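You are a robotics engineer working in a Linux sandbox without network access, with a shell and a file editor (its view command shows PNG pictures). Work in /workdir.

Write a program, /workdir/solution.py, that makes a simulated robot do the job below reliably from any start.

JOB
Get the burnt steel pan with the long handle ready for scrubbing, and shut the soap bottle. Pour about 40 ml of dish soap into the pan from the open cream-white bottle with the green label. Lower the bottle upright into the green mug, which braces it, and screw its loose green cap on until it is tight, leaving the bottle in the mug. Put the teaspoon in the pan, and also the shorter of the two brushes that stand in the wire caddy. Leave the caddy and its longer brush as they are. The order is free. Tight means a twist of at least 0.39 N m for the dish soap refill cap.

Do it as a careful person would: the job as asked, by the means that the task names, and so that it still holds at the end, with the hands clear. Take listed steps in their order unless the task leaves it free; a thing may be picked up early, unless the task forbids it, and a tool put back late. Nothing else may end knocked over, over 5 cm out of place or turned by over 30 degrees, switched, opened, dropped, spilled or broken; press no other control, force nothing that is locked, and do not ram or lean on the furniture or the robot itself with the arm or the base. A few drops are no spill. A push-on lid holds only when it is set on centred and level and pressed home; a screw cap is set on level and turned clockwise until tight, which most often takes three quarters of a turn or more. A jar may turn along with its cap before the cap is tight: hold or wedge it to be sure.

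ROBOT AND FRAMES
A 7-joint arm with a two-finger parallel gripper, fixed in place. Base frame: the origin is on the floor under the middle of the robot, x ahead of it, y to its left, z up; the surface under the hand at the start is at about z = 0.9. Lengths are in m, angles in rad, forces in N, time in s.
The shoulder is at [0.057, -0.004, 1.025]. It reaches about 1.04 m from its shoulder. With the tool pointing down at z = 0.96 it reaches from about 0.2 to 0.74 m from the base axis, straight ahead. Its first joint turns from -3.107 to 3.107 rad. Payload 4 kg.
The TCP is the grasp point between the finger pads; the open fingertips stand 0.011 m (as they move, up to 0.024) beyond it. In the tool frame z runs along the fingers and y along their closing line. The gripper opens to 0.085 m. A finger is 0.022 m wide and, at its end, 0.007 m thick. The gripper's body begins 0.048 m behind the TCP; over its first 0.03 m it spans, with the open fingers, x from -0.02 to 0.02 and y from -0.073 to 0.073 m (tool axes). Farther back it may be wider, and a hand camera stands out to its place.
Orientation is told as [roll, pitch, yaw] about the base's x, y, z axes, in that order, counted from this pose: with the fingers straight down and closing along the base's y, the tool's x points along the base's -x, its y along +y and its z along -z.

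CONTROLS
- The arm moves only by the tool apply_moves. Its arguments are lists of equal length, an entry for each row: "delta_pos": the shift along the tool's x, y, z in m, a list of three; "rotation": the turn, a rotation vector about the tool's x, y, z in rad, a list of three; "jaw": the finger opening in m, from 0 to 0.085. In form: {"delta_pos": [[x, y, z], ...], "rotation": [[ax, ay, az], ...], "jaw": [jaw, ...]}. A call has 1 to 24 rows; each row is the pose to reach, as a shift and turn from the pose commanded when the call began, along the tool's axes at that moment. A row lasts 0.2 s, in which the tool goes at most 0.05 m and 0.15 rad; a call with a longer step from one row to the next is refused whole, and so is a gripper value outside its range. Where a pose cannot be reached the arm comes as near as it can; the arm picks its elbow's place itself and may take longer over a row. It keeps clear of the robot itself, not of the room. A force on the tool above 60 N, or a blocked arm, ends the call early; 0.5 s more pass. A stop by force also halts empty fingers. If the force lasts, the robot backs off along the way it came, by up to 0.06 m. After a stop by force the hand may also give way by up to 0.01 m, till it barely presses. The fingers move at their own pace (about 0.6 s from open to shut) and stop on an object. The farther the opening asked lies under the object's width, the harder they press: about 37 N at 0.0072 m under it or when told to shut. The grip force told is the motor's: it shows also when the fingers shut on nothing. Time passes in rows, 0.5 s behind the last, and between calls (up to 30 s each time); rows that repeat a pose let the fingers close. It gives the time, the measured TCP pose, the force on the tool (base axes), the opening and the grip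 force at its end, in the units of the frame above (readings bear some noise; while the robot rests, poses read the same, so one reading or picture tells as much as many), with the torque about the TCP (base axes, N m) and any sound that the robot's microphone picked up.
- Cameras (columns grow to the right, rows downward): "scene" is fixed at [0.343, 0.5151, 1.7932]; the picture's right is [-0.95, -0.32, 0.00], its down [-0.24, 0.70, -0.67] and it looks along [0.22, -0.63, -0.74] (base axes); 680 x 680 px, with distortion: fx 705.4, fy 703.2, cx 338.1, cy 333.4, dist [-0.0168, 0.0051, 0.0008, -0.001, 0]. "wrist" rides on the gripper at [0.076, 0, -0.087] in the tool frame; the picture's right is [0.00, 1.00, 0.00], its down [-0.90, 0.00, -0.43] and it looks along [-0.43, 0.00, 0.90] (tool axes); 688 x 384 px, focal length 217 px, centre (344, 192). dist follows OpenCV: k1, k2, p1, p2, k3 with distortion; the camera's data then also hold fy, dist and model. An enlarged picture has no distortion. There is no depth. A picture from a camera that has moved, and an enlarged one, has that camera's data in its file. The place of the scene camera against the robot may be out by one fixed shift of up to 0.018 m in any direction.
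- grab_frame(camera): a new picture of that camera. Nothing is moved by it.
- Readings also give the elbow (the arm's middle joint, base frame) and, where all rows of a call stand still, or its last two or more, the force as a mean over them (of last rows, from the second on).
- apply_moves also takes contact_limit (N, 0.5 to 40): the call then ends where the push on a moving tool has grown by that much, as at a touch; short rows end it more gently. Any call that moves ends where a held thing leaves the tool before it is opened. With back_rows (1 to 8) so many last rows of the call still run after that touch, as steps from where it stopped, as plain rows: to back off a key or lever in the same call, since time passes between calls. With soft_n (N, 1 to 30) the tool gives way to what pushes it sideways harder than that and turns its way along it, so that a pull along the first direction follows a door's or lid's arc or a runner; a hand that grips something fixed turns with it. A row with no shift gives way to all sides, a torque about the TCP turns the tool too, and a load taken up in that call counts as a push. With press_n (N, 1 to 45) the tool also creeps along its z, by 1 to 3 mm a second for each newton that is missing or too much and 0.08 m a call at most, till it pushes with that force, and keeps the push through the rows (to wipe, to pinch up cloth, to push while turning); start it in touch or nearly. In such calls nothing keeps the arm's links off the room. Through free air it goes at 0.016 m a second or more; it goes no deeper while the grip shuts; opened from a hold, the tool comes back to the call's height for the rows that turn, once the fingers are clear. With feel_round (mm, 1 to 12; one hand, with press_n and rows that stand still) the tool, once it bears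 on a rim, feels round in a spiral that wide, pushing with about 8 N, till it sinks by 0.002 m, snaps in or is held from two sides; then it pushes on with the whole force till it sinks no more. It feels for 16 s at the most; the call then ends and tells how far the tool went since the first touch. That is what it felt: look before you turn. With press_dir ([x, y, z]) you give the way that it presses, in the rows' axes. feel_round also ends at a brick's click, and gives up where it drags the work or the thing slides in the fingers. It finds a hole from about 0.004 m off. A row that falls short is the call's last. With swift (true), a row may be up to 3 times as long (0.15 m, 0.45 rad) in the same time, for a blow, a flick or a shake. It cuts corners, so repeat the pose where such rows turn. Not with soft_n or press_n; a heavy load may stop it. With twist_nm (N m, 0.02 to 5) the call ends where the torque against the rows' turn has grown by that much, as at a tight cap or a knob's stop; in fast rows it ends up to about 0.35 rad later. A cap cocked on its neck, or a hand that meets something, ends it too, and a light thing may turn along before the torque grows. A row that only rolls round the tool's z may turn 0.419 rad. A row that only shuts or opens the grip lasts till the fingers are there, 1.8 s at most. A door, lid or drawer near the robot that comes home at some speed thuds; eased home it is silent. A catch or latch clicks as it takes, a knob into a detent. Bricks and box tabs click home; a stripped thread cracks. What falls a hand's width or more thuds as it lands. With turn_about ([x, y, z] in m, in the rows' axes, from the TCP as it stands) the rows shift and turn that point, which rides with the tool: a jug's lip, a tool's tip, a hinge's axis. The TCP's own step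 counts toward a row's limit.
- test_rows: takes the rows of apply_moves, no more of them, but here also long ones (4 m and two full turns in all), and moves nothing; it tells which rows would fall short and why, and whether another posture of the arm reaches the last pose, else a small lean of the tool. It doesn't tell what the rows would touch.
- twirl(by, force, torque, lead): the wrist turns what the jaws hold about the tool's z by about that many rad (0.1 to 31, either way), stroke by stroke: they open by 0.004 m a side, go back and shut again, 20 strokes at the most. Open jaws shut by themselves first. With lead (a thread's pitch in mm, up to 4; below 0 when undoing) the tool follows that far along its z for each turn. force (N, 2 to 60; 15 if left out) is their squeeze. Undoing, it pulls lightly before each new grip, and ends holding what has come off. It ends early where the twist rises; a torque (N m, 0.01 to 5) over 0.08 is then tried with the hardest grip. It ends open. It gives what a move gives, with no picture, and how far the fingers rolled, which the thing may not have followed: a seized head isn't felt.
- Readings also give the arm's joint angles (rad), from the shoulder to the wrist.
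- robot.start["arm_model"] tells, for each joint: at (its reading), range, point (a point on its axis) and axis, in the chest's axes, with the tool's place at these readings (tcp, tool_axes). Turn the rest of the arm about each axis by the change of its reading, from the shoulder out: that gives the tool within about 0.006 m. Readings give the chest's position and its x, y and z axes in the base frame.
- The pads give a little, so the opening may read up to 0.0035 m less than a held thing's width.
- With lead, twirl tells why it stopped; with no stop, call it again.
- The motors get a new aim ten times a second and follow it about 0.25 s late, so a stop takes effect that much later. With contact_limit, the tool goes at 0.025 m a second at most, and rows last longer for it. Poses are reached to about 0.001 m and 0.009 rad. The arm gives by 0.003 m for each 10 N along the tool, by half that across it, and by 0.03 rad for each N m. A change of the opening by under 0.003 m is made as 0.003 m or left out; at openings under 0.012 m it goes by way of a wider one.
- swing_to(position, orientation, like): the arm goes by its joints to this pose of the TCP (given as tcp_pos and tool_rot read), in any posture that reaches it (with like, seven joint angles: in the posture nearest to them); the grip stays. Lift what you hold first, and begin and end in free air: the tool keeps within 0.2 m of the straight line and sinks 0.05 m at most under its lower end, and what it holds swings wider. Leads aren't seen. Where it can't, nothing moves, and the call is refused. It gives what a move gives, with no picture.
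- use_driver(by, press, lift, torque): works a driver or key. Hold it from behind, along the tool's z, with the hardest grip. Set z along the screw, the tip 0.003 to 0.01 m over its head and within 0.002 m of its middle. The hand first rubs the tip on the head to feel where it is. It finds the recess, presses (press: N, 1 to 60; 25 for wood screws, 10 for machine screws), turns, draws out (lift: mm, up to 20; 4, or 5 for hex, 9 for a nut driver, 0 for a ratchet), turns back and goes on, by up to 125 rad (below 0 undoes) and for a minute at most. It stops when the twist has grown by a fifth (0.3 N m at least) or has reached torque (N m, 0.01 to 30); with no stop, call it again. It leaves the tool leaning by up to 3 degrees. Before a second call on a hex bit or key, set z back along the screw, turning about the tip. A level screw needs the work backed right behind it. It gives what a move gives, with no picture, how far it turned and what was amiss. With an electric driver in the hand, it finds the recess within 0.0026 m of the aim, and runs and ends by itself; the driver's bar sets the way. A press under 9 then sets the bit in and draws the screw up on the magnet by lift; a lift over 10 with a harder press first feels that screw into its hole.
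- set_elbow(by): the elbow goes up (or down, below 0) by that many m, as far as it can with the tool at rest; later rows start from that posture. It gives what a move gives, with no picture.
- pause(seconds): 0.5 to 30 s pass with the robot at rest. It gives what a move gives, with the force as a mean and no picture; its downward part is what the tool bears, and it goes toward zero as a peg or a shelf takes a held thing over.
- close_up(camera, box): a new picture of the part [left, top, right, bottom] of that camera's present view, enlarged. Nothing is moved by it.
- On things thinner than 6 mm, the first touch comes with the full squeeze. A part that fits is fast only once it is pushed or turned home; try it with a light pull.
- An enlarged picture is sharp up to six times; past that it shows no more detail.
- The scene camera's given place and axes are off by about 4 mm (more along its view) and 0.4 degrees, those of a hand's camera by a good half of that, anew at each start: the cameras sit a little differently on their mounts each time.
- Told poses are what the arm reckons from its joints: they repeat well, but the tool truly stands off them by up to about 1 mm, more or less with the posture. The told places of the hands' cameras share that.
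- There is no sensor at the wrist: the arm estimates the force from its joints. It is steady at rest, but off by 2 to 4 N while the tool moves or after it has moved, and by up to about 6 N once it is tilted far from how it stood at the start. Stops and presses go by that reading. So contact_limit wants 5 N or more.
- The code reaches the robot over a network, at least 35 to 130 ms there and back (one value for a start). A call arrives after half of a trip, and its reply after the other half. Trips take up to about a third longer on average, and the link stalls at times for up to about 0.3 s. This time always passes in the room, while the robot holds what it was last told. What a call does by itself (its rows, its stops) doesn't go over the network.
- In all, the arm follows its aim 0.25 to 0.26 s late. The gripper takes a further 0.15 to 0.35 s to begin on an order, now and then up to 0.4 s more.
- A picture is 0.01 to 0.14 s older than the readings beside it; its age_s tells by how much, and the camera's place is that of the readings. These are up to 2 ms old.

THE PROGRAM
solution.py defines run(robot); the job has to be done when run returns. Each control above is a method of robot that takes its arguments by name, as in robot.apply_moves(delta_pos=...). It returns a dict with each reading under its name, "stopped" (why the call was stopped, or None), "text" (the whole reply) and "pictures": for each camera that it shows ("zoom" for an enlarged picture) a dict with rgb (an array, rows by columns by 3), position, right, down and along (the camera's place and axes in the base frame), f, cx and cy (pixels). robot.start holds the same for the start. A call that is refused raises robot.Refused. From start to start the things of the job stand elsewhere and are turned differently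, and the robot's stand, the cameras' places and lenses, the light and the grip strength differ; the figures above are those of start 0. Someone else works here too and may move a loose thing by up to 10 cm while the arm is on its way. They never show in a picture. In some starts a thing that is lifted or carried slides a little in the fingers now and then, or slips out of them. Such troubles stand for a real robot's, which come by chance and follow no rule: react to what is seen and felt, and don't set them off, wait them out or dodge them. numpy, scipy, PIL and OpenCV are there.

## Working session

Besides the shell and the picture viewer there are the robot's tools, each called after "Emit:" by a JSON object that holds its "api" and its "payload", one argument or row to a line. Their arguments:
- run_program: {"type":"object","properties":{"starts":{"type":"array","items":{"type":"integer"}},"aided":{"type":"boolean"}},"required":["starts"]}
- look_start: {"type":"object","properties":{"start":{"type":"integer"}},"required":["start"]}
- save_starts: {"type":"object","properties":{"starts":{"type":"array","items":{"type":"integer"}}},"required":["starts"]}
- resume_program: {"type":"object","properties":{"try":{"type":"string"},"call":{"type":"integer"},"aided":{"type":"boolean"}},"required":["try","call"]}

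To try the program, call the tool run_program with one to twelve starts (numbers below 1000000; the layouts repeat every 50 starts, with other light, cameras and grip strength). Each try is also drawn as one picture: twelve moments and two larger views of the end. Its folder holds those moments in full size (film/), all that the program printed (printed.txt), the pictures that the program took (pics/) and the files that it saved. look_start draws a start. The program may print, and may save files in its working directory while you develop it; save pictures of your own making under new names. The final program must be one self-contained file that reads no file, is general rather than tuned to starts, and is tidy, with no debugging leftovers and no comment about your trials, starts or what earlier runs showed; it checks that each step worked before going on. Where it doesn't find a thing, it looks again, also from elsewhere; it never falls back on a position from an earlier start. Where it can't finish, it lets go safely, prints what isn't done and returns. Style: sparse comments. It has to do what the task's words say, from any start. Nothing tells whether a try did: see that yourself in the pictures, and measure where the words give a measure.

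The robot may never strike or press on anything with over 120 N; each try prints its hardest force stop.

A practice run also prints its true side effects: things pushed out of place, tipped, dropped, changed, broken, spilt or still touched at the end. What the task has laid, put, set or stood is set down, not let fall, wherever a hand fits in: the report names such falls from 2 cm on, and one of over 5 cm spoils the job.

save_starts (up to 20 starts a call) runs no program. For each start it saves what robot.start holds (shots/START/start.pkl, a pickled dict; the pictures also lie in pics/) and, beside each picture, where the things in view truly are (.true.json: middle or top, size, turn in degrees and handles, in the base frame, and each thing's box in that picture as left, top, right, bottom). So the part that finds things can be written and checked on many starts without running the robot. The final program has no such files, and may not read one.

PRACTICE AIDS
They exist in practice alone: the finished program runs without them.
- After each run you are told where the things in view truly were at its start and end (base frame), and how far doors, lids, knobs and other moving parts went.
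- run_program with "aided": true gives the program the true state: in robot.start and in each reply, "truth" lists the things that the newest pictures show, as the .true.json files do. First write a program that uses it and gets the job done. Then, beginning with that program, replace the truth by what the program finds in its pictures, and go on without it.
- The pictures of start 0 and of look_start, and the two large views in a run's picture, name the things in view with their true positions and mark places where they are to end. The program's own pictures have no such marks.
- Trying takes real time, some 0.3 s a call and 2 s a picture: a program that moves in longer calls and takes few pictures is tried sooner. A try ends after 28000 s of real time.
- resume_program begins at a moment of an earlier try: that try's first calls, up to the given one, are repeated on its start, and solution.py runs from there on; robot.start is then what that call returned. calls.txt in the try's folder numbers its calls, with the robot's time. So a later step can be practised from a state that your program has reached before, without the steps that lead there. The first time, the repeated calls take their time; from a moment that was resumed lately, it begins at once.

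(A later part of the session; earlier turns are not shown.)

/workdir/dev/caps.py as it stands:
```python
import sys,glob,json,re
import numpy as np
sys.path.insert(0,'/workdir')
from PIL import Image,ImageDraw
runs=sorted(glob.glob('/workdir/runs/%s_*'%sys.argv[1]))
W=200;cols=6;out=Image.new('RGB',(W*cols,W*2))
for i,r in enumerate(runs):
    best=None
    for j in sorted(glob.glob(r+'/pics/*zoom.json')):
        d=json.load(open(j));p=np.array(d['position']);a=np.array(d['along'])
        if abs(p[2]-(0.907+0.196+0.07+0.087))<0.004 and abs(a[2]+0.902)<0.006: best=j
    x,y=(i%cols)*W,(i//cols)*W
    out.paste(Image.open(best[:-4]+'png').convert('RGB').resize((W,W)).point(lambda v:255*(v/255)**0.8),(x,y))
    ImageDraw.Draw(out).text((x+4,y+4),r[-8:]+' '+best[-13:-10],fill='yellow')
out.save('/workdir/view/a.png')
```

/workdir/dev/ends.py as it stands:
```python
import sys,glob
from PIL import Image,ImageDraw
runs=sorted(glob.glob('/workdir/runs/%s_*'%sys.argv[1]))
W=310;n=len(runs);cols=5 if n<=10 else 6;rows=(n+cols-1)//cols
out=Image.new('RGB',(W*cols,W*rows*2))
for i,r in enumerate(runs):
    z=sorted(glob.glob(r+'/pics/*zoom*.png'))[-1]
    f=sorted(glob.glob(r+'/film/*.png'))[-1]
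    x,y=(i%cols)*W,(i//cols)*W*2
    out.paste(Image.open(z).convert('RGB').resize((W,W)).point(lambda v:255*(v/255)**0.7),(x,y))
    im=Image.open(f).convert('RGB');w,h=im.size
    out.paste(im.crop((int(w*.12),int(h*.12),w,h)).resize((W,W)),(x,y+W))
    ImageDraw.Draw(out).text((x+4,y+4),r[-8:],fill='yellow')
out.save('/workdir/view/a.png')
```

Emit:
{"api": "run_program", "payload": {
  "starts": [616,617,618,619,620,621,622,623,624,635,641,643]
}}

```text
start 616: the program ran to its end; ended at 433 s after 256 calls; force stops 0; side effects: none; picture: runs/057_start616/film.png
truly, at the start (base frame, m): dish soap refill bottle middle [0.511, -0.147, 0.995], turned -17.0 degrees; burnt milk pan middle [0.759, -0.116, 0.949], turned 88.0 degrees; used mug middle [0.266, -0.214, 0.947], turned -129.0 degrees; used teaspoon middle [0.604, -0.083, 0.907], turned 105.0 degrees; coconut fibre pot brush middle [0.763, 0.235, 1.004], turned 130.0 degrees; dish soap refill cap middle [0.48, -0.05, 0.909], turned -90.0 degrees
truly, at the end (base frame, m): dish soap refill bottle middle [0.277, -0.2, 1.002], turned -127.0 degrees; burnt milk pan middle [0.759, -0.117, 0.949], turned 89.0 degrees; used mug middle [0.264, -0.213, 0.947], turned -135.0 degrees; used teaspoon middle [0.762, -0.215, 0.945], turned 165.0 degrees; coconut fibre pot brush middle [0.767, -0.186, 0.957], turned 120.0 degrees; soap pump middle [0.791, 0.127, 1.051], slid to -0.0 (shut 0.0, open 0.011); pump collar middle [0.798, 0.127, 0.985], turned -91.0 degrees; soap dispenser middle [0.798, 0.127, 0.98], turned -91.0 degrees; greasy dinner plate middle [0.575, -0.42, 0.912], turned -90.0 degrees; used teacup middle [0.8, -0.515, 0.931], turned -60.0 degrees; wire hanging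 clip middle [0.746, 0.167, 0.935], turned -90.0 degrees; clip jaw middle [0.722, 0.166, 0.924], turned to -0.0 degrees (shut -20.0, open 24.0); wire sink caddy middle [0.805, 0.184, 0.958], turned -90.0 degrees; dish soap refill cap middle [0.277, -0.2, 1.092], turned -141.0 degrees; wooden dish brush middle [0.809, 0.241, 1.03], turned 146.0 degrees; striped knitted scrubber middle [0.729, 0.17, 0.86], its own corners [[0.726, 0.213, 0.813], [0.728, 0.138, 0.805], [0.735, 0.127, 0.906], [0.727, 0.201, 0.914]], 14% lying open
truly, parts that move: tap spout turns from 0 (shut) to 55 (open) degrees: 0 at the start, 0 to 0 on the way, 0 at the end; soap pump slides from 0 (shut) to 11 (open) mm: -0 at the start, -0 to -0 on the way, -0 at the end; cutlery unit drawer slides from 0 (shut) to 565 (open) mm: 0 at the start, 0 to 0 on the way, 0 at the end; clip jaw turns from -20 (shut) to 24 (open) degrees: -0 at the start, -0 to -0 on the way, -0 at the end; tap lever turns from 0 (shut) to 18 (open) degrees: 0 at the start, 0 to 0 on the way, 0 at the end; tap heat hub turns from 0 (shut) to 70 (open) degrees: -0 at the start, -0 to -0 on the way, -0 at the end
Soap poured: 40 ml. Twist on the cap: 0.52 N m.

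start 617: the program ran to its end; ended at 451 s after 267 calls; force stops 0; side effects: none; picture: runs/057_start617/film.png
truly, at the start (base frame, m): dish soap refill bottle middle [0.631, -0.135, 0.995], turned -22.0 degrees; burnt milk pan middle [0.809, -0.237, 0.949], turned -83.0 degrees; used mug middle [0.378, -0.086, 0.947], turned 166.0 degrees; used teaspoon middle [0.548, -0.263, 0.907], turned -22.0 degrees; coconut fibre pot brush middle [0.763, 0.185, 1.004], turned 130.0 degrees; dish soap refill cap middle [0.48, -0.1, 0.909], turned -90.0 degrees; soap pump middle [0.791, 0.076, 1.051], slid to -0.0 (shut 0.0, open 0.011); tap spout middle [0.673, 0.368, 1.193], turned to 0.0 degrees (shut 0.0, open 55.0)
truly, at the end (base frame, m): dish soap refill bottle middle [0.396, -0.089, 1.002], turned -78.0 degrees; burnt milk pan middle [0.809, -0.237, 0.949], turned -83.0 degrees; used mug middle [0.379, -0.083, 0.947], turned 161.0 degrees; used teaspoon middle [0.809, -0.18, 0.943], turned 5.0 degrees; coconut fibre pot brush middle [0.814, -0.154, 0.961], turned 105.0 degrees; soap pump middle [0.791, 0.078, 1.051], slid to -0.0 (shut 0.0, open 0.011); pump collar middle [0.798, 0.077, 0.985], turned -91.0 degrees; soap dispenser middle [0.798, 0.077, 0.98], turned -91.0 degrees; wooden dish brush middle [0.81, 0.191, 1.03], turned 145.0 degrees; wire hanging clip middle [0.746, 0.118, 0.935], turned -90.0 degrees; clip jaw middle [0.722, 0.117, 0.924], turned to -0.0 degrees (shut -20.0, open 24.0); wire sink caddy middle [0.805, 0.135, 0.958], turned -90.0 degrees; dish soap refill cap middle [0.396, -0.089, 1.092], turned -43.0 degrees; striped knitted scrubber middle [0.729, 0.12, 0.86], its own corners [[0.726, 0.164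, 0.813], [0.728, 0.088, 0.805], [0.735, 0.078, 0.906], [0.727, 0.152, 0.914]], 13% lying open; wooden chopping board middle [0.881, 0.26, 1.093], turned -90.0 degrees
truly, parts that move: soap pump slides from 0 (shut) to 11 (open) mm: -0 at the start, -0 to -0 on the way, -0 at the end; tap spout turns from 0 (shut) to 55 (open) degrees: 0 at the start, 0 to 0 on the way, 0 at the end; cutlery unit drawer slides from 0 (shut) to 565 (open) mm: 0 at the start, 0 to 0 on the way, 0 at the end; clip jaw turns from -20 (shut) to 24 (open) degrees: -0 at the start, -0 to -0 on the way, -0 at the end; tap lever turns from 0 (shut) to 18 (open) degrees: 0 at the start, 0 to 0 on the way, 0 at the end; tap heat hub turns from 0 (shut) to 70 (open) degrees: -0 at the start, -0 to -0 on the way, -0 at the end
Soap poured: 37 ml. Twist on the cap: 0.56 N m.

start 618: the program ran to its end; ended at 512 s after 302 calls; force stops 0; side effects: none; picture: runs/057_start618/film.png
truly, at the start (base frame, m): dish soap refill bottle middle [0.586, -0.16, 0.995], turned 98.0 degrees; burnt milk pan middle [0.763, -0.125, 0.949], turned 90.0 degrees; used mug middle [0.274, -0.112, 0.947], turned 162.0 degrees; used teaspoon middle [0.503, -0.265, 0.907], turned 24.0 degrees; coconut fibre pot brush middle [0.763, 0.185, 1.004], turned 130.0 degrees; dish soap refill cap middle [0.48, -0.1, 0.909], turned -90.0 degrees; tap spout middle [0.673, 0.368, 1.193], turned to 0.0 degrees (shut 0.0, open 55.0); soap pump middle [0.791, 0.076, 1.051], slid to -0.0 (shut 0.0, open 0.011)
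truly, at the end (base frame, m): dish soap refill bottle middle [0.295, -0.112, 1.002], turned 48.0 degrees; burnt milk pan middle [0.763, -0.125, 0.949], turned 90.0 degrees; used mug middle [0.278, -0.108, 0.947], turned 166.0 degrees; used teaspoon middle [0.775, -0.227, 0.948], turned 164.0 degrees; coconut fibre pot brush middle [0.773, -0.196, 0.957], turned 118.0 degrees; soap pump middle [0.791, 0.077, 1.051], slid to -0.0 (shut 0.0, open 0.011); pump collar middle [0.798, 0.077, 0.985], turned -91.0 degrees; soap dispenser middle [0.798, 0.077, 0.98], turned -91.0 degrees; wire hanging clip middle [0.747, 0.118, 0.935], turned -90.0 degrees; clip jaw middle [0.723, 0.117, 0.924], turned to -0.0 degrees (shut -20.0, open 24.0); greasy dinner plate middle [0.575, -0.47, 0.912], turned -90.0 degrees; wire sink caddy middle [0.805, 0.134, 0.958], turned -90.0 degrees; wooden dish brush middle [0.81, 0.191, 1.03], turned 145.0 degrees; striped knitted scrubber middle [0.729, 0.12, 0.86], its own corners [[0.726, 0.163, 0.813], [0.727, 0.088, 0.805], [0.735, 0.077, 0.906], [0.727, 0.151, 0.915]], 14% lying open; dish soap refill cap middle [0.295, -0.112, 1.092], turned -78.0 degrees; used teacup middle [0.8, -0.565, 0.931], turned -60.0 degrees
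truly, parts that move: tap spout turns from 0 (shut) to 55 (open) degrees: 0 at the start, 0 to 0 on the way, 0 at the end; soap pump slides from 0 (shut) to 11 (open) mm: -0 at the start, -0 to -0 on the way, -0 at the end; cutlery unit drawer slides from 0 (shut) to 565 (open) mm: 0 at the start, 0 to 0 on the way, 0 at the end; clip jaw turns from -20 (shut) to 24 (open) degrees: -0 at the start, -0 to -0 on the way, -0 at the end; tap lever turns from 0 (shut) to 18 (open) degrees: 0 at the start, 0 to 0 on the way, 0 at the end; tap heat hub turns from 0 (shut) to 70 (open) degrees: -0 at the start, -0 to -0 on the way, -0 at the end
The soap step was broken off: the dose is not measured out.
Soap poured: 41 ml. Twist on the cap: 0.43 N m.

start 619: the program ran to its end; ended at 491 s after 296 calls; force stops 0; side effects: none; picture: runs/057_start619/film.png
truly, at the start (base frame, m): dish soap refill bottle middle [0.781, -0.037, 0.995], turned -9.0 degrees; burnt milk pan middle [0.816, -0.251, 0.949], turned -92.0 degrees; used mug middle [0.337, -0.251, 0.947], turned -145.0 degrees; used teaspoon middle [0.515, -0.18, 0.907], turned -144.0 degrees; coconut fibre pot brush middle [0.763, 0.235, 1.004], turned 130.0 degrees; dish soap refill cap middle [0.48, -0.05, 0.909], turned -90.0 degrees
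truly, at the end (base frame, m): dish soap refill bottle middle [0.354, -0.238, 1.002], turned 155.0 degrees; burnt milk pan middle [0.816, -0.251, 0.949], turned -92.0 degrees; used mug middle [0.338, -0.243, 0.947], turned -162.0 degrees; used teaspoon middle [0.836, -0.198, 0.946], turned 177.0 degrees; coconut fibre pot brush middle [0.825, -0.184, 0.962], turned 133.0 degrees; soap pump middle [0.79, 0.128, 1.051], slid to -0.0 (shut 0.0, open 0.011); pump collar middle [0.797, 0.127, 0.985], turned -91.0 degrees; soap dispenser middle [0.797, 0.127, 0.98], turned -91.0 degrees; used teacup middle [0.8, -0.515, 0.931], turned -60.0 degrees; wire hanging clip middle [0.746, 0.168, 0.935], turned -90.0 degrees; greasy dinner plate middle [0.575, -0.42, 0.912], turned -90.0 degrees; clip jaw middle [0.722, 0.167, 0.924], turned to -0.0 degrees (shut -20.0, open 24.0); wire sink caddy middle [0.804, 0.185, 0.958], turned -90.0 degrees; wooden dish brush middle [0.809, 0.241, 1.03], turned 146.0 degrees
truly, parts that move: tap spout turns from 0 (shut) to 55 (open) degrees: 0 at the start, 0 to 0 on the way, 0 at the end; soap pump slides from 0 (shut) to 11 (open) mm: -0 at the start, -0 to -0 on the way, -0 at the end; clip jaw turns from -20 (shut) to 24 (open) degrees: -0 at the start, -0 to -0 on the way, -0 at the end; tap lever turns from 0 (shut) to 18 (open) degrees: 0 at the start, 0 to 0 on the way, 0 at the end; tap heat hub turns from 0 (shut) to 70 (open) degrees: -0 at the start, -0 to -0 on the way, -0 at the end
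Soap poured: 37 ml. Twist on the cap: 0.41 N m.

start 620: the program ran to its end; ended at 655 s after 370 calls; force stops 0; side effects: none; picture: runs/057_start620/film.png
truly, at the start (base frame, m): dish soap refill bottle middle [0.545, -0.13, 0.995], turned 170.0 degrees; burnt milk pan middle [0.763, -0.075, 0.949], turned 90.0 degrees; used mug middle [0.366, -0.097, 0.947], turned -46.0 degrees; used teaspoon middle [0.416, -0.249, 0.907], turned 1.0 degrees; coconut fibre pot brush middle [0.763, 0.235, 1.004], turned 130.0 degrees; dish soap refill cap middle [0.48, -0.05, 0.909], turned -90.0 degrees
truly, at the end (base frame, m): dish soap refill bottle middle [0.355, -0.082, 1.002], turned 124.0 degrees; burnt milk pan middle [0.763, -0.075, 0.949], turned 90.0 degrees; used mug middle [0.366, -0.097, 0.947], turned -53.0 degrees; used teaspoon middle [0.761, -0.161, 0.94], turned 171.0 degrees; coconut fibre pot brush middle [0.773, -0.141, 0.959], turned 111.0 degrees; soap pump middle [0.791, 0.127, 1.051], slid to -0.0 (shut 0.0, open 0.011); pump collar middle [0.798, 0.127, 0.985], turned -91.0 degrees; soap dispenser middle [0.798, 0.127, 0.98], turned -91.0 degrees; dish soap refill cap middle [0.355, -0.082, 1.092], turned -91.0 degrees; wire hanging clip middle [0.747, 0.168, 0.935], turned -90.0 degrees; clip jaw middle [0.722, 0.167, 0.924], turned to -0.0 degrees (shut -20.0, open 24.0); greasy dinner plate middle [0.575, -0.42, 0.912], turned -90.0 degrees; wire sink caddy middle [0.805, 0.185, 0.958], turned -90.0 degrees; wooden dish brush middle [0.81, 0.241, 1.03], turned 145.0 degrees; striped knitted scrubber middle [0.729, 0.17, 0.86], its own corners [[0.726, 0.213, 0.813], [0.728, 0.138, 0.805], [0.735, 0.127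, 0.906], [0.727, 0.201, 0.914]], 14% lying open; used teacup middle [0.8, -0.515, 0.931], turned -60.0 degrees
truly, parts that move: tap spout turns from 0 (shut) to 55 (open) degrees: 0 at the start, 0 to 0 on the way, 0 at the end; soap pump slides from 0 (shut) to 11 (open) mm: -0 at the start, -0 to -0 on the way, -0 at the end; cutlery unit drawer slides from 0 (shut) to 565 (open) mm: 0 at the start, 0 to 0 on the way, 0 at the end; clip jaw turns from -20 (shut) to 24 (open) degrees: -0 at the start, -0 to -0 on the way, -0 at the end; tap lever turns from 0 (shut) to 18 (open) degrees: 0 at the start, 0 to 0 on the way, 0 at the end; tap heat hub turns from 0 (shut) to 70 (open) degrees: -0 at the start, -0 to -0 on the way, -0 at the end
The soap step was broken off: the dose is not measured out.
The soap step was broken off: the dose is not measured out.
The soap step was broken off: the dose is not measured out.
The spoon step was broken off: the spoon was not where the hand went for it.
Soap poured: 41 ml. Twist on the cap: 0.53 N m.

start 621: the program ran to its end; ended at 485 s after 282 calls; force stops 0; side effects: none; picture: runs/057_start621/film.png
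truly, at the start (base frame, m): dish soap refill bottle middle [0.587, -0.08, 0.995], turned 134.0 degrees; burnt milk pan middle [0.776, -0.163, 0.949], turned 109.0 degrees; used mug middle [0.219, -0.243, 0.947], turned -101.0 degrees; used teaspoon middle [0.511, -0.196, 0.907], turned -178.0 degrees; coconut fibre pot brush middle [0.763, 0.185, 1.004], turned 130.0 degrees; dish soap refill cap middle [0.48, -0.1, 0.909], turned -90.0 degrees
truly, at the end (base frame, m): dish soap refill bottle middle [0.218, -0.228, 1.002], turned 33.0 degrees; burnt milk pan middle [0.776, -0.163, 0.949], turned 109.0 degrees; used mug middle [0.215, -0.247, 0.947], turned -100.0 degrees; used teaspoon middle [0.805, -0.263, 0.947], turned 162.0 degrees; coconut fibre pot brush middle [0.81, -0.232, 0.957], turned 112.0 degrees; soap pump middle [0.79, 0.077, 1.051], slid to -0.0 (shut 0.0, open 0.011); pump collar middle [0.798, 0.077, 0.985], turned -91.0 degrees; soap dispenser middle [0.798, 0.077, 0.98], turned -91.0 degrees; greasy dinner plate middle [0.575, -0.47, 0.912], turned -90.0 degrees; used teacup middle [0.8, -0.565, 0.931], turned -60.0 degrees; wire hanging clip middle [0.746, 0.117, 0.935], turned -90.0 degrees; clip jaw middle [0.722, 0.117, 0.924], turned to -0.0 degrees (shut -20.0, open 24.0); wire sink caddy middle [0.804, 0.135, 0.958], turned -90.0 degrees; wooden dish brush middle [0.809, 0.191, 1.03], turned 146.0 degrees
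truly, parts that move: tap spout turns from 0 (shut) to 55 (open) degrees: 0 at the start, 0 to 0 on the way, 0 at the end; soap pump slides from 0 (shut) to 11 (open) mm: -0 at the start, -0 to -0 on the way, -0 at the end; cutlery unit drawer slides from 0 (shut) to 565 (open) mm: 0 at the start, 0 to 0 on the way, 0 at the end; clip jaw turns from -20 (shut) to 24 (open) degrees: -0 at the start, -0 to -0 on the way, -0 at the end; tap lever turns from 0 (shut) to 18 (open) degrees: 0 at the start, 0 to 0 on the way, 0 at the end; tap heat hub turns from 0 (shut) to 70 (open) degrees: -0 at the start, -0 to -0 on the way, -0 at the end
The soap step was broken off: the dose is not measured out.
Soap poured: 40 ml. Twist on the cap: 0.42 N m.

start 622: the program ran to its end; ended at 629 s after 375 calls; force stops 0; side effects: none; picture: runs/057_start622/film.png
truly, at the start (base frame, m): dish soap refill bottle middle [0.636, -0.03, 0.995], turned -46.0 degrees; burnt milk pan middle [0.821, -0.102, 0.949], turned -83.0 degrees; used mug middle [0.278, -0.052, 0.947], turned -155.0 degrees; used teaspoon middle [0.562, -0.2, 0.907], turned 45.0 degrees; coconut fibre pot brush middle [0.763, 0.235, 1.004], turned 130.0 degrees; tap spout middle [0.673, 0.418, 1.193], turned to 0.0 degrees (shut 0.0, open 55.0); dish soap refill cap middle [0.48, -0.05, 0.909], turned -90.0 degrees
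truly, at the end (base frame, m): dish soap refill bottle middle [0.293, -0.043, 1.002], turned -123.0 degrees; burnt milk pan middle [0.821, -0.102, 0.949], turned -83.0 degrees; used mug middle [0.276, -0.048, 0.947], turned -162.0 degrees; used teaspoon middle [0.833, -0.047, 0.946], turned -173.0 degrees; coconut fibre pot brush middle [0.822, -0.015, 0.959], turned 158.0 degrees; soap pump middle [0.791, 0.128, 1.051], slid to -0.0 (shut 0.0, open 0.011); pump collar middle [0.798, 0.127, 0.985], turned -91.0 degrees; soap dispenser middle [0.798, 0.127, 0.98], turned -91.0 degrees; wooden dish brush middle [0.81, 0.241, 1.03], turned 145.0 degrees; wire hanging clip middle [0.747, 0.168, 0.935], turned -90.0 degrees; wire sink caddy middle [0.805, 0.185, 0.958], turned -90.0 degrees; clip jaw middle [0.722, 0.167, 0.924], turned to -0.0 degrees (shut -20.0, open 24.0); wooden chopping board middle [0.881, 0.31, 1.093], turned -90.0 degrees; striped knitted scrubber middle [0.729, 0.17, 0.86], its own corners [[0.726, 0.213, 0.813], [0.728, 0.138, 0.805], [0.735, 0.127, 0.906], [0.727, 0.201, 0.914]], 14% lying open; tap lever middle [0.782, 0.33, 1.033], turned to 0.0 degrees (shut 0.0, open 18.0); tap heat hub middle [0.77, 0.355, 0.997], turned to -0.0 degrees (shut 0.0, open 70.0)
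truly, parts that move: tap spout turns from 0 (shut) to 55 (open) degrees: 0 at the start, 0 to 0 on the way, 0 at the end; soap pump slides from 0 (shut) to 11 (open) mm: -0 at the start, -0 to -0 on the way, -0 at the end; cutlery unit drawer slides from 0 (shut) to 565 (open) mm: 0 at the start, 0 to 0 on the way, 0 at the end; clip jaw turns from -20 (shut) to 24 (open) degrees: -0 at the start, -0 to -0 on the way, -0 at the end; tap lever turns from 0 (shut) to 18 (open) degrees: 0 at the start, 0 to 0 on the way, 0 at the end; tap heat hub turns from 0 (shut) to 70 (open) degrees: -0 at the start, -0 to -0 on the way, -0 at the end
The soap step was broken off: the arm did not get to its pose.
The soap step was broken off: the arm did not get to its pose.
Soap poured: 41 ml. Twist on the cap: 0.51 N m.

start 623: the program ran to its end; ended at 435 s after 257 calls; force stops 0; side effects: none; picture: runs/057_start623/film.png
truly, at the start (base frame, m): dish soap refill bottle middle [0.569, -0.123, 0.995], turned -95.0 degrees; burnt milk pan middle [0.763, -0.175, 0.949], turned 90.0 degrees; used mug middle [0.269, -0.226, 0.947], turned -104.0 degrees; used teaspoon middle [0.598, -0.298, 0.907], turned -128.0 degrees; coconut fibre pot brush middle [0.763, 0.135, 1.004], turned 130.0 degrees; tap spout middle [0.673, 0.318, 1.193], turned to 0.0 degrees (shut 0.0, open 55.0); dish soap refill cap middle [0.48, -0.15, 0.909], turned -90.0 degrees
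truly, at the end (base frame, m): dish soap refill bottle middle [0.272, -0.21, 1.002], turned 178.0 degrees; burnt milk pan middle [0.763, -0.175, 0.949], turned 90.0 degrees; used mug middle [0.267, -0.226, 0.947], turned -109.0 degrees; used teaspoon middle [0.767, -0.277, 0.946], turned 161.0 degrees; coconut fibre pot brush middle [0.773, -0.248, 0.957], turned 109.0 degrees; soap pump middle [0.791, 0.028, 1.051], slid to -0.0 (shut 0.0, open 0.011); pump collar middle [0.798, 0.028, 0.985], turned -91.0 degrees; soap dispenser middle [0.798, 0.028, 0.98], turned -91.0 degrees; wire hanging clip middle [0.747, 0.068, 0.935], turned -90.0 degrees; clip jaw middle [0.723, 0.067, 0.924], turned to -0.0 degrees (shut -20.0, open 24.0); greasy dinner plate middle [0.575, -0.52, 0.912], turned -90.0 degrees; wire sink caddy middle [0.805, 0.085, 0.958], turned -90.0 degrees; wooden dish brush middle [0.81, 0.142, 1.03], turned 145.0 degrees; striped knitted scrubber middle [0.728, 0.07, 0.86], its own corners [[0.725, 0.113, 0.813], [0.728, 0.038, 0.805], [0.735, 0.028, 0.906], [0.727, 0.102, 0.914]], 14% lying open; used teacup middle [0.8, -0.615, 0.931], turned -60.0 degrees; dish soap refill cap middle [0.272, -0.21, 1.092], turned -100.0 degrees
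truly, parts that move: tap spout turns from 0 (shut) to 55 (open) degrees: 0 at the start, 0 to 0 on the way, 0 at the end; soap pump slides from 0 (shut) to 11 (open) mm: -0 at the start, -0 to -0 on the way, -0 at the end; cutlery unit drawer slides from 0 (shut) to 565 (open) mm: 0 at the start, 0 to 0 on the way, 0 at the end; clip jaw turns from -20 (shut) to 24 (open) degrees: -0 at the start, -0 to -0 on the way, -0 at the end; tap lever turns from 0 (shut) to 18 (open) degrees: 0 at the start, 0 to 0 on the way, 0 at the end; tap heat hub turns from 0 (shut) to 70 (open) degrees: -0 at the start, -0 to -0 on the way, -0 at the end
Soap poured: 39 ml. Twist on the cap: 0.50 N m.

start 624: the program ran to its end; ended at 414 s after 252 calls; force stops 0; side effects: none; picture: runs/057_start624/film.png
truly, at the start (base frame, m): dish soap refill bottle middle [0.576, -0.082, 0.995], turned 20.0 degrees; burnt milk pan middle [0.763, -0.125, 0.949], turned 90.0 degrees; used mug middle [0.292, -0.247, 0.947], turned -129.0 degrees; used teaspoon middle [0.541, -0.223, 0.907], turned -13.0 degrees; coconut fibre pot brush middle [0.763, 0.185, 1.004], turned 130.0 degrees; dish soap refill cap middle [0.48, -0.1, 0.909], turned -90.0 degrees
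truly, at the end (base frame, m): dish soap refill bottle middle [0.304, -0.229, 1.002], turned -71.0 degrees; burnt milk pan middle [0.763, -0.125, 0.949], turned 90.0 degrees; used mug middle [0.29, -0.241, 0.947], turned -139.0 degrees; used teaspoon middle [0.762, -0.204, 0.937], turned 2.0 degrees; coconut fibre pot brush middle [0.774, -0.186, 0.963], turned 101.0 degrees; soap pump middle [0.791, 0.077, 1.051], slid to -0.0 (shut 0.0, open 0.011); pump collar middle [0.798, 0.077, 0.985], turned -91.0 degrees; soap dispenser middle [0.798, 0.077, 0.98], turned -91.0 degrees; wire hanging clip middle [0.747, 0.117, 0.935], turned -90.0 degrees; clip jaw middle [0.723, 0.116, 0.924], turned to -0.0 degrees (shut -20.0, open 24.0); wire sink caddy middle [0.805, 0.134, 0.958], turned -90.0 degrees; greasy dinner plate middle [0.575, -0.47, 0.912], turned -90.0 degrees; wooden dish brush middle [0.81, 0.191, 1.03], turned 145.0 degrees; striped knitted scrubber middle [0.729, 0.12, 0.86], its own corners [[0.726, 0.163, 0.813], [0.727, 0.088, 0.805], [0.735, 0.077, 0.906], [0.728, 0.151, 0.915]], 14% lying open; used teacup middle [0.8, -0.565, 0.931], turned -60.0 degrees
truly, parts that move: tap spout turns from 0 (shut) to 55 (open) degrees: 0 at the start, 0 to 0 on the way, 0 at the end; soap pump slides from 0 (shut) to 11 (open) mm: -0 at the start, -0 to -0 on the way, -0 at the end; cutlery unit drawer slides from 0 (shut) to 565 (open) mm: 0 at the start, 0 to 0 on the way, 0 at the end; clip jaw turns from -20 (shut) to 24 (open) degrees: -0 at the start, -0 to -0 on the way, -0 at the end; tap lever turns from 0 (shut) to 18 (open) degrees: 0 at the start, 0 to 0 on the way, 0 at the end; tap heat hub turns from 0 (shut) to 70 (open) degrees: -0 at the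 start, -0 to -0 on the way, -0 at the end
Soap poured: 38 ml. Twist on the cap: 0.63 N m.

start 635: the program ran to its end; ended at 459 s after 280 calls; force stops 0; side effects: none; picture: runs/057_start635/film.png
truly, at the start (base frame, m): dish soap refill bottle middle [0.354, -0.56, 0.995], turned -60.0 degrees; burnt milk pan middle [0.443, -0.705, 0.949], turned -136.0 degrees; used mug middle [0.009, -0.439, 0.947], turned -25.0 degrees; used teaspoon middle [0.243, -0.629, 0.907], turned 60.0 degrees; coconut fibre pot brush middle [0.67, -0.479, 1.004], turned 85.0 degrees; dish soap refill cap middle [0.269, -0.481, 0.909], turned -135.0 degrees
truly, at the end (base frame, m): dish soap refill bottle middle [-0.004, -0.434, 1.002], turned -169.0 degrees; burnt milk pan middle [0.443, -0.705, 0.949], turned -136.0 degrees; used mug middle [0.01, -0.444, 0.947], turned -34.0 degrees; used teaspoon middle [0.49, -0.682, 0.946], turned 132.0 degrees; coconut fibre pot brush middle [0.512, -0.659, 0.96], turned 68.0 degrees; soap pump middle [0.614, -0.576, 1.051], slid to -0.0 (shut 0.0, open 0.011); pump collar middle [0.618, -0.581, 0.985], turned -136.0 degrees; soap dispenser middle [0.618, -0.581, 0.98], turned -136.0 degrees; wooden dish brush middle [0.707, -0.509, 1.03], turned 101.0 degrees; wire hanging clip middle [0.611, -0.516, 0.935], turned -135.0 degrees; clip jaw middle [0.593, -0.499, 0.924], turned to -0.0 degrees (shut -20.0, open 24.0); wire sink caddy middle [0.664, -0.545, 0.958], turned -135.0 degrees; striped knitted scrubber middle [0.6, -0.501, 0.86], its own corners [[0.629, -0.469, 0.813], [0.576, -0.523, 0.805], [0.574, -0.536, 0.906], [0.621, -0.479, 0.915]], 15% lying open; tap lever middle [0.751, -0.425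, 1.033], turned to 0.0 degrees (shut 0.0, open 18.0); wooden chopping board middle [0.807, -0.51, 1.093], turned -135.0 degrees; tap heat hub middle [0.76, -0.4, 0.997], turned to -0.0 degrees (shut 0.0, open 70.0)
truly, parts that move: tap spout turns from 0 (shut) to 55 (open) degrees: 0 at the start, 0 to 0 on the way, 0 at the end; soap pump slides from 0 (shut) to 11 (open) mm: -0 at the start, -0 to -0 on the way, -0 at the end; clip jaw turns from -20 (shut) to 24 (open) degrees: -0 at the start, -0 to -0 on the way, -0 at the end; tap lever turns from 0 (shut) to 18 (open) degrees: 0 at the start, 0 to 0 on the way, 0 at the end; cutlery unit drawer slides from 0 (shut) to 565 (open) mm: 0 at the start, 0 to 0 on the way, 0 at the end; tap heat hub turns from 0 (shut) to 70 (open) degrees: -0 at the start, -0 to -0 on the way, -0 at the end
The soap step was broken off: the dose is not measured out.
Soap poured: 44 ml. Twist on the cap: 0.48 N m.

start 641: the program ran to its end; ended at 550 s after 322 calls; force stops 1, the hardest at 60 N; side effects: none; picture: runs/057_start641/film.png
truly, at the start (base frame, m): dish soap refill bottle middle [0.661, -0.024, 0.995], turned -62.0 degrees; burnt milk pan middle [0.874, -0.236, 0.949], turned -72.0 degrees; used mug middle [0.414, -0.368, 0.947], turned -77.0 degrees; used teaspoon middle [0.636, -0.169, 0.907], turned 46.0 degrees; coconut fibre pot brush middle [0.813, 0.235, 1.004], turned 130.0 degrees; dish soap refill cap middle [0.53, -0.05, 0.909], turned -90.0 degrees
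truly, at the end (base frame, m): dish soap refill bottle middle [0.41, -0.351, 1.002], turned 168.0 degrees; burnt milk pan middle [0.874, -0.236, 0.949], turned -72.0 degrees; used mug middle [0.412, -0.368, 0.947], turned -86.0 degrees; used teaspoon middle [0.862, -0.191, 0.947], turned 152.0 degrees; coconut fibre pot brush middle [0.867, -0.158, 0.958], turned 123.0 degrees; soap pump middle [0.841, 0.127, 1.051], slid to -0.0 (shut 0.0, open 0.011); pump collar middle [0.848, 0.127, 0.985], turned -91.0 degrees; soap dispenser middle [0.848, 0.127, 0.98], turned -91.0 degrees; clip jaw middle [0.773, 0.166, 0.924], turned to -0.0 degrees (shut -20.0, open 24.0); wire hanging clip middle [0.797, 0.167, 0.935], turned -90.0 degrees; greasy dinner plate middle [0.625, -0.42, 0.912], turned -90.0 degrees; dish soap refill cap middle [0.41, -0.351, 1.092], turned 167.0 degrees; wooden dish brush middle [0.86, 0.241, 1.03], turned 145.0 degrees; wire sink caddy middle [0.855, 0.184, 0.958], turned -90.0 degrees; striped knitted scrubber middle [0.779, 0.17, 0.86], its own corners [[0.776, 0.213, 0.813], [0.778, 0.137, 0.805], [0.785, 0.127, 0.906], [0.777, 0.201, 0.914]], 14% lying open; used teacup middle [0.85, -0.515, 0.931], turned -60.0 degrees
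truly, parts that move: tap spout turns from 0 (shut) to 55 (open) degrees: 0 at the start, 0 to 0 on the way, 0 at the end; cutlery unit drawer slides from 0 (shut) to 565 (open) mm: 0 at the start, 0 to 0 on the way, 0 at the end; soap pump slides from 0 (shut) to 11 (open) mm: -0 at the start, -0 to -0 on the way, -0 at the end; clip jaw turns from -20 (shut) to 24 (open) degrees: -0 at the start, -0 to -0 on the way, -0 at the end; tap lever turns from 0 (shut) to 18 (open) degrees: 0 at the start, 0 to 0 on the way, 0 at the end; tap heat hub turns from 0 (shut) to 70 (open) degrees: -0 at the start, -0 to -0 on the way, -0 at the end
The soap step was broken off: the dose is not measured out.
Soap poured: 39 ml. Twist on the cap: 0.46 N m.

start 643: the program ran to its end; ended at 412 s after 245 calls; force stops 0; side effects: none; picture: runs/057_start643/film.png
truly, at the start (base frame, m): dish soap refill bottle middle [0.657, -0.086, 0.995], turned -16.0 degrees; burnt milk pan middle [0.86, -0.295, 0.949], turned -84.0 degrees; used mug middle [0.314, -0.2, 0.947], turned 122.0 degrees; used teaspoon middle [0.626, -0.256, 0.907], turned 34.0 degrees; coconut fibre pot brush middle [0.813, 0.185, 1.004], turned 130.0 degrees; dish soap refill cap middle [0.53, -0.1, 0.909], turned -90.0 degrees
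truly, at the end (base frame, m): dish soap refill bottle middle [0.325, -0.215, 1.002], turned -93.0 degrees; burnt milk pan middle [0.86, -0.295, 0.949], turned -84.0 degrees; used mug middle [0.316, -0.2, 0.947], turned 118.0 degrees; used teaspoon middle [0.856, -0.245, 0.945], turned 149.0 degrees; coconut fibre pot brush middle [0.869, -0.215, 0.958], turned 122.0 degrees; soap pump middle [0.841, 0.076, 1.051], slid to -0.0 (shut 0.0, open 0.011); pump collar middle [0.848, 0.076, 0.985], turned -91.0 degrees; soap dispenser middle [0.848, 0.076, 0.98], turned -91.0 degrees; clip jaw middle [0.773, 0.116, 0.924], turned to -0.0 degrees (shut -20.0, open 24.0); wire hanging clip middle [0.797, 0.117, 0.935], turned -90.0 degrees; greasy dinner plate middle [0.625, -0.47, 0.912], turned -90.0 degrees; wooden dish brush middle [0.86, 0.19, 1.03], turned 146.0 degrees; wire sink caddy middle [0.855, 0.133, 0.958], turned -90.0 degrees; dish soap refill cap middle [0.325, -0.215, 1.092], turned -93.0 degrees; striped knitted scrubber middle [0.779, 0.12, 0.86], its own corners [[0.776, 0.163, 0.813], [0.777, 0.087, 0.805], [0.785, 0.076, 0.906], [0.778, 0.151, 0.915]], 15% lying open; used teacup middle [0.85, -0.565, 0.931], turned -60.0 degrees
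truly, parts that move: tap spout turns from 0 (shut) to 55 (open) degrees: 0 at the start, 0 to 0 on the way, 0 at the end; cutlery unit drawer slides from 0 (shut) to 565 (open) mm: 0 at the start, 0 to 0 on the way, 0 at the end; soap pump slides from 0 (shut) to 11 (open) mm: -0 at the start, -0 to -0 on the way, -0 at the end; clip jaw turns from -20 (shut) to 24 (open) degrees: -0 at the start, -0 to -0 on the way, -0 at the end; tap lever turns from 0 (shut) to 18 (open) degrees: 0 at the start, 0 to 0 on the way, 0 at the end; tap heat hub turns from 0 (shut) to 70 (open) degrees: -0 at the start, -0 to -0 on the way, -0 at the end
Soap poured: 43 ml. Twist on the cap: 0.54 N m.
```

```bash
cd /workdir && python3 dev/ends.py 057; cp view/a.png view/ends057.png; python3 dev/caps.py 057; cp view/a.png view/caps057.png; ls runs/057_start641; head -5 runs/057_start641/calls.txt | cut -c1-300; grep -n -i -E "stop|force" runs/057_start641/calls.txt | cut -c1-260 | head -30; echo; grep -n -i -E "stop|short" runs/057_start622/calls.txt | cut -c1-260 | head -30
```

```text
calls.txt
film
film.png
pics
printed.txt
solution.py
1 9.3 s swing_to
2 9.4 s grab_frame
3 11.4 s apply_moves
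4 11.5 s grab_frame
5 13.7 s swing_to
```

View /workdir/view/ends057.png

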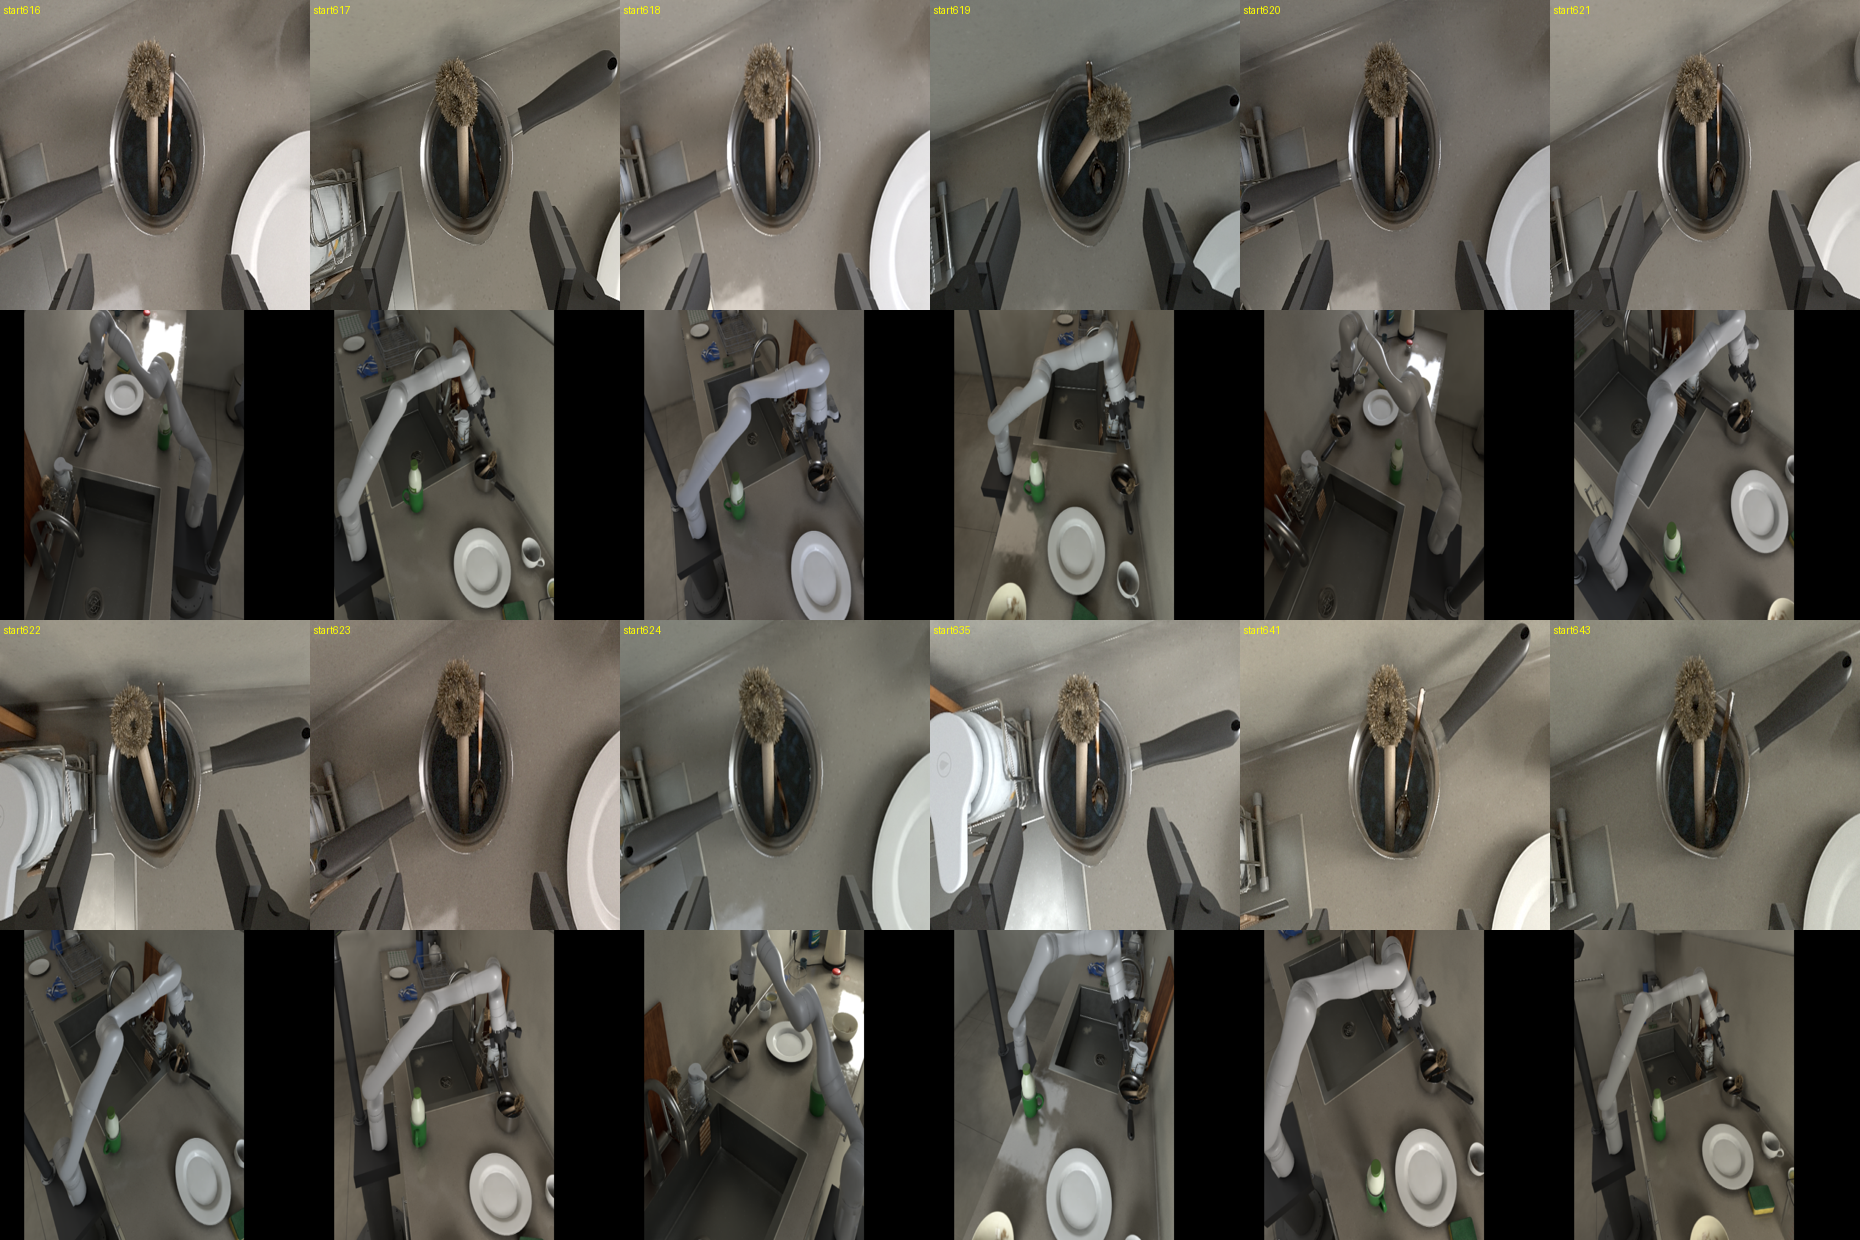

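View /workdir/view/caps057.png

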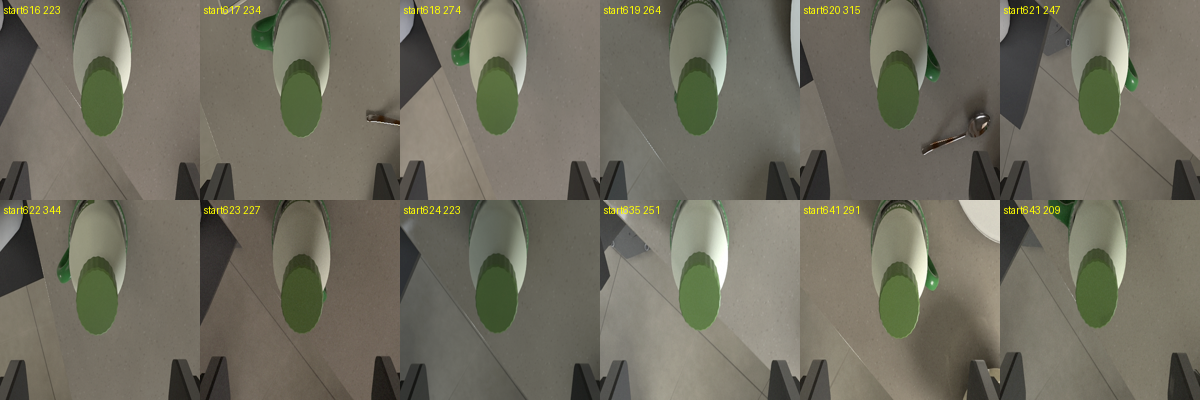

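```bash
cd /workdir && cat runs/057_start641/printed.txt; cat dev/rec.py; sed -n 1,60p dev/src/a_base.py; wc -l dev/src/*
```

```text
The soap step was broken off: the dose is not measured out.
Soap poured: 39 ml. Twist on the cap: 0.46 N m.


import pickle, sys, traceback
NAMES={'bottle':'dish soap refill bottle','pan':'burnt milk pan','mug':'used mug','spoon':'used teaspoon','brush':'coconut fibre pot brush','cap':'dish soap refill cap','long':'wooden dish brush','wire':'wire sink caddy'}
REC=None
KNOWN='t,tcp_pos,tool_rot,force,mean force,torque,gripper_width,finger_force,joint angles,elbow,chest position,chest axes,joints allow a turn about the tool\'s z of'.split(',')
def log(*a):
    REC.lines.append('  '+' '.join(str(x) for x in a))
def say(*a):
    log(*a);print(*a)
class Rec:
    def __init__(s,robot):
        s.r=robot;s.start=robot.start;s.Refused=robot.Refused;s.T={};s.n=0;s.lines=[];s.shots=[];s.moves=[];s.take('start',{},robot.start)
    def take(s,name,kw,o):
        if 'tcp_pos' in o: s.last=o
        f=sys._getframe();tags=[]
        while f:
            n=f.f_code.co_name
            if n not in ('take','call','run','rows','trace','<listcomp>','run0','attempt') and f.f_code.co_filename==s.take.__code__.co_filename:
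                tags.append(n+(':'+f.f_locals['name'] if isinstance(f.f_locals.get('name'),str) else ''))
            f=f.f_back
        tag='/'.join(tags[::-1]);ch=[];seen=[]
        for t in o.get('truth') or []:
            for k,v in NAMES.items():
                if t['name']==v:
                    old=s.T.get(k);s.T[k]=t;seen.append(k)
                    if not old or old['centre']!=t['centre'] or old['yaw']!=t['yaw'] or old['tilt']!=t['tilt']:
                        ch.append('%s%s y%d t%d'%(k,t['centre'],t['yaw'],t['tilt']))
                    if old and np.linalg.norm(np.subtract(old['centre'],t['centre']))>0.012 and s.last['finger_force']<1 and 'lay' not in tag:
                        print('JUMP',s.n,tag,k,old['centre'],t['centre'],t['tilt'])
        s.lines.append('%d %.1f %s %s p%s w%.4f F%s %s %s %s'%(s.n,o.get('t',0),name,tag,o.get('tcp_pos'),o.get('gripper_width',0),o.get('force'),(o.get('stopped') or '')[:70],' '.join(l for l in o.get('text','').split('\n') if 'tcp_pos' in o and s.n and l.split(':')[0] not in KNOWN and not l.startswith('stopped'))[:200],' '.join(ch)))
        if 'tcp_pos' in o: s.moves.append(dict(n=s.n,name=name,kw=kw,tag=tag,**{k:o.get(k) for k in ('tcp_pos','tool_rot','joint angles','elbow','stopped')}))
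        for c in o.get('pictures') or {}:
            s.shots.append(dict(n=s.n,cam=c,of=kw.get('camera',c),tag=tag,T=dict(s.T),seen=seen,**{k:s.last.get(k) for k in ('tcp_pos','tool_rot','joint angles','gripper_width')}))
    def __getattr__(s,name):
        def call(**kw):
            s.n+=1
            try: o=getattr(s.r,name)(**kw)
            except s.Refused as e:
                s.lines.append('%d REFUSED %s %s'%(s.n,name,e));s.n-=1;raise
            s.take(name,kw,o);return o
        return call
SNAP={}
def snap(job):
    d=lambda o:{k:v for k,v in o.__dict__.items() if k not in ('robot','arm','world','eyes','plan','model','lens','hold','rims','planes','scenes','recalibrate')}
    SNAP[REC.n]=pickle.dumps(dict(job=d(job),arm=d(job.arm),eyes=d(job.eyes),world=d(job.world)))
_attempt=Job.attempt
def attempt(job,step,tries):
    def run0():
        snap(job);log('STEP',step.__name__,REC.n);return step()
    run0.__name__=step.__name__
    return _attempt(job,run0,tries)
Job.attempt=attempt
run0=run
def run(robot):
    global REC
    REC=Rec(robot)
    try: run0(REC)
    except Exception: log(traceback.format_exc());print(traceback.format_exc()[-200:])
    pickle.dump(SNAP,open('snap.pkl','wb'));pickle.dump(REC.moves,open('moves.pkl','wb'));open('log.txt','w').write('\n'.join(REC.lines)+'\n');pickle.dump((REC.shots,{k:v for k,v in robot.start.items() if k!='pictures'}),open('shots.pkl','wb'))
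"""Soap the pan, cap the bottle in the mug, and lay the teaspoon and the short brush in the pan."""
import contextlib
import itertools

import cv2
import numpy as np
from scipy import ndimage, optimize, signal
from scipy.spatial.transform import Rotation

UP = np.array([0.0, 0.0, 1.0])
DOWNWARD = np.diag([-1.0, 1.0, -1.0])
NOTHING = np.zeros((0, 4))
COUNTER = 0.9
OPEN, PALM = 0.085, 0.051

# Sizes of the things; heights count from each thing's foot.
BOTTLE_R, BOTTLE_H, SHOULDER_H, NECK_R, NECK_H, BOTTLE_WALL = 0.033, 0.19, 0.1335, 0.0145, 0.1715, 0.0012
MUG_R, MUG_H, MUG_FLOOR = 0.040, 0.094, 0.007
CAP_R, CAP_H, CAPPED_H, CAP_PITCH = 0.0183, 0.0175, 0.196, 0.004
PAN_R, PAN_H, PAN_FLOOR, PAN_FLOOR_R, PAN_REACH = 0.069, 0.068, 0.004, 0.063, 0.215
SPOON_L, BRUSH_L = 0.14, 0.164
BRUSH_R, BRUSH_GRIP_H, BRUSH_HEAD_H, LONG_HEAD_H = 0.0085, 0.101, 0.153, 0.21

# The soap runs at RUNNINESS times the cube of what stands over the lip (ml and s).
# Of the level's fall right after a dose, the share FILM is still on the bottle's wall.
DOSE, LEEWAY, FILM, RUNNINESS = 40.0, 3.5, 0.07, 1.5e-5
BOTTLE_GRIP_H, BOTTLE_TILT, CARRY_H = 0.118, 0.9, 0.125
CAP_SLANT, STROKE, PRESS, TIGHT = 0.27, 2.8, 54.5, 0.39
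NOTCHES = np.linspace(0, STROKE, 21)[1:]
JAWS = {"bottle": OPEN, "cap": 0.052, "spoon": 0.026, "brush": 0.038}
WIDTHS = {"bottle": 0.065, "cap": 0.036, "spoon": 0.0075, "brush": 0.016}


class Trouble(Exception):
    """A step did not work out."""


def unit(v):
    v = np.asarray(v, float)
    return v / np.linalg.norm(v, axis=-1, keepdims=True)


def heading(azimuth):
    return np.stack([np.cos(azimuth), np.sin(azimuth), np.zeros_like(azimuth)], -1)


def azimuth_of(v):
    return float(np.arctan2(v[1], v[0]))


def wrap(angle):
    return (angle + np.pi) % (2 * np.pi) - np.pi


def above(p, height=0.0):
    return np.array([p[0], p[1], COUNTER + height])


def apart(p, q):
    return float(np.hypot(p[0] - q[0], p[1] - q[1]))
   172 dev/src/a_base.py
   287 dev/src/b_arm.py
   147 dev/src/c_cam.py
   204 dev/src/d_a_score.py
   268 dev/src/d_fit.py
   347 dev/src/e_eyes.py
   193 dev/src/f_plan.py
   458 dev/src/g_job.py
  2076 total
```

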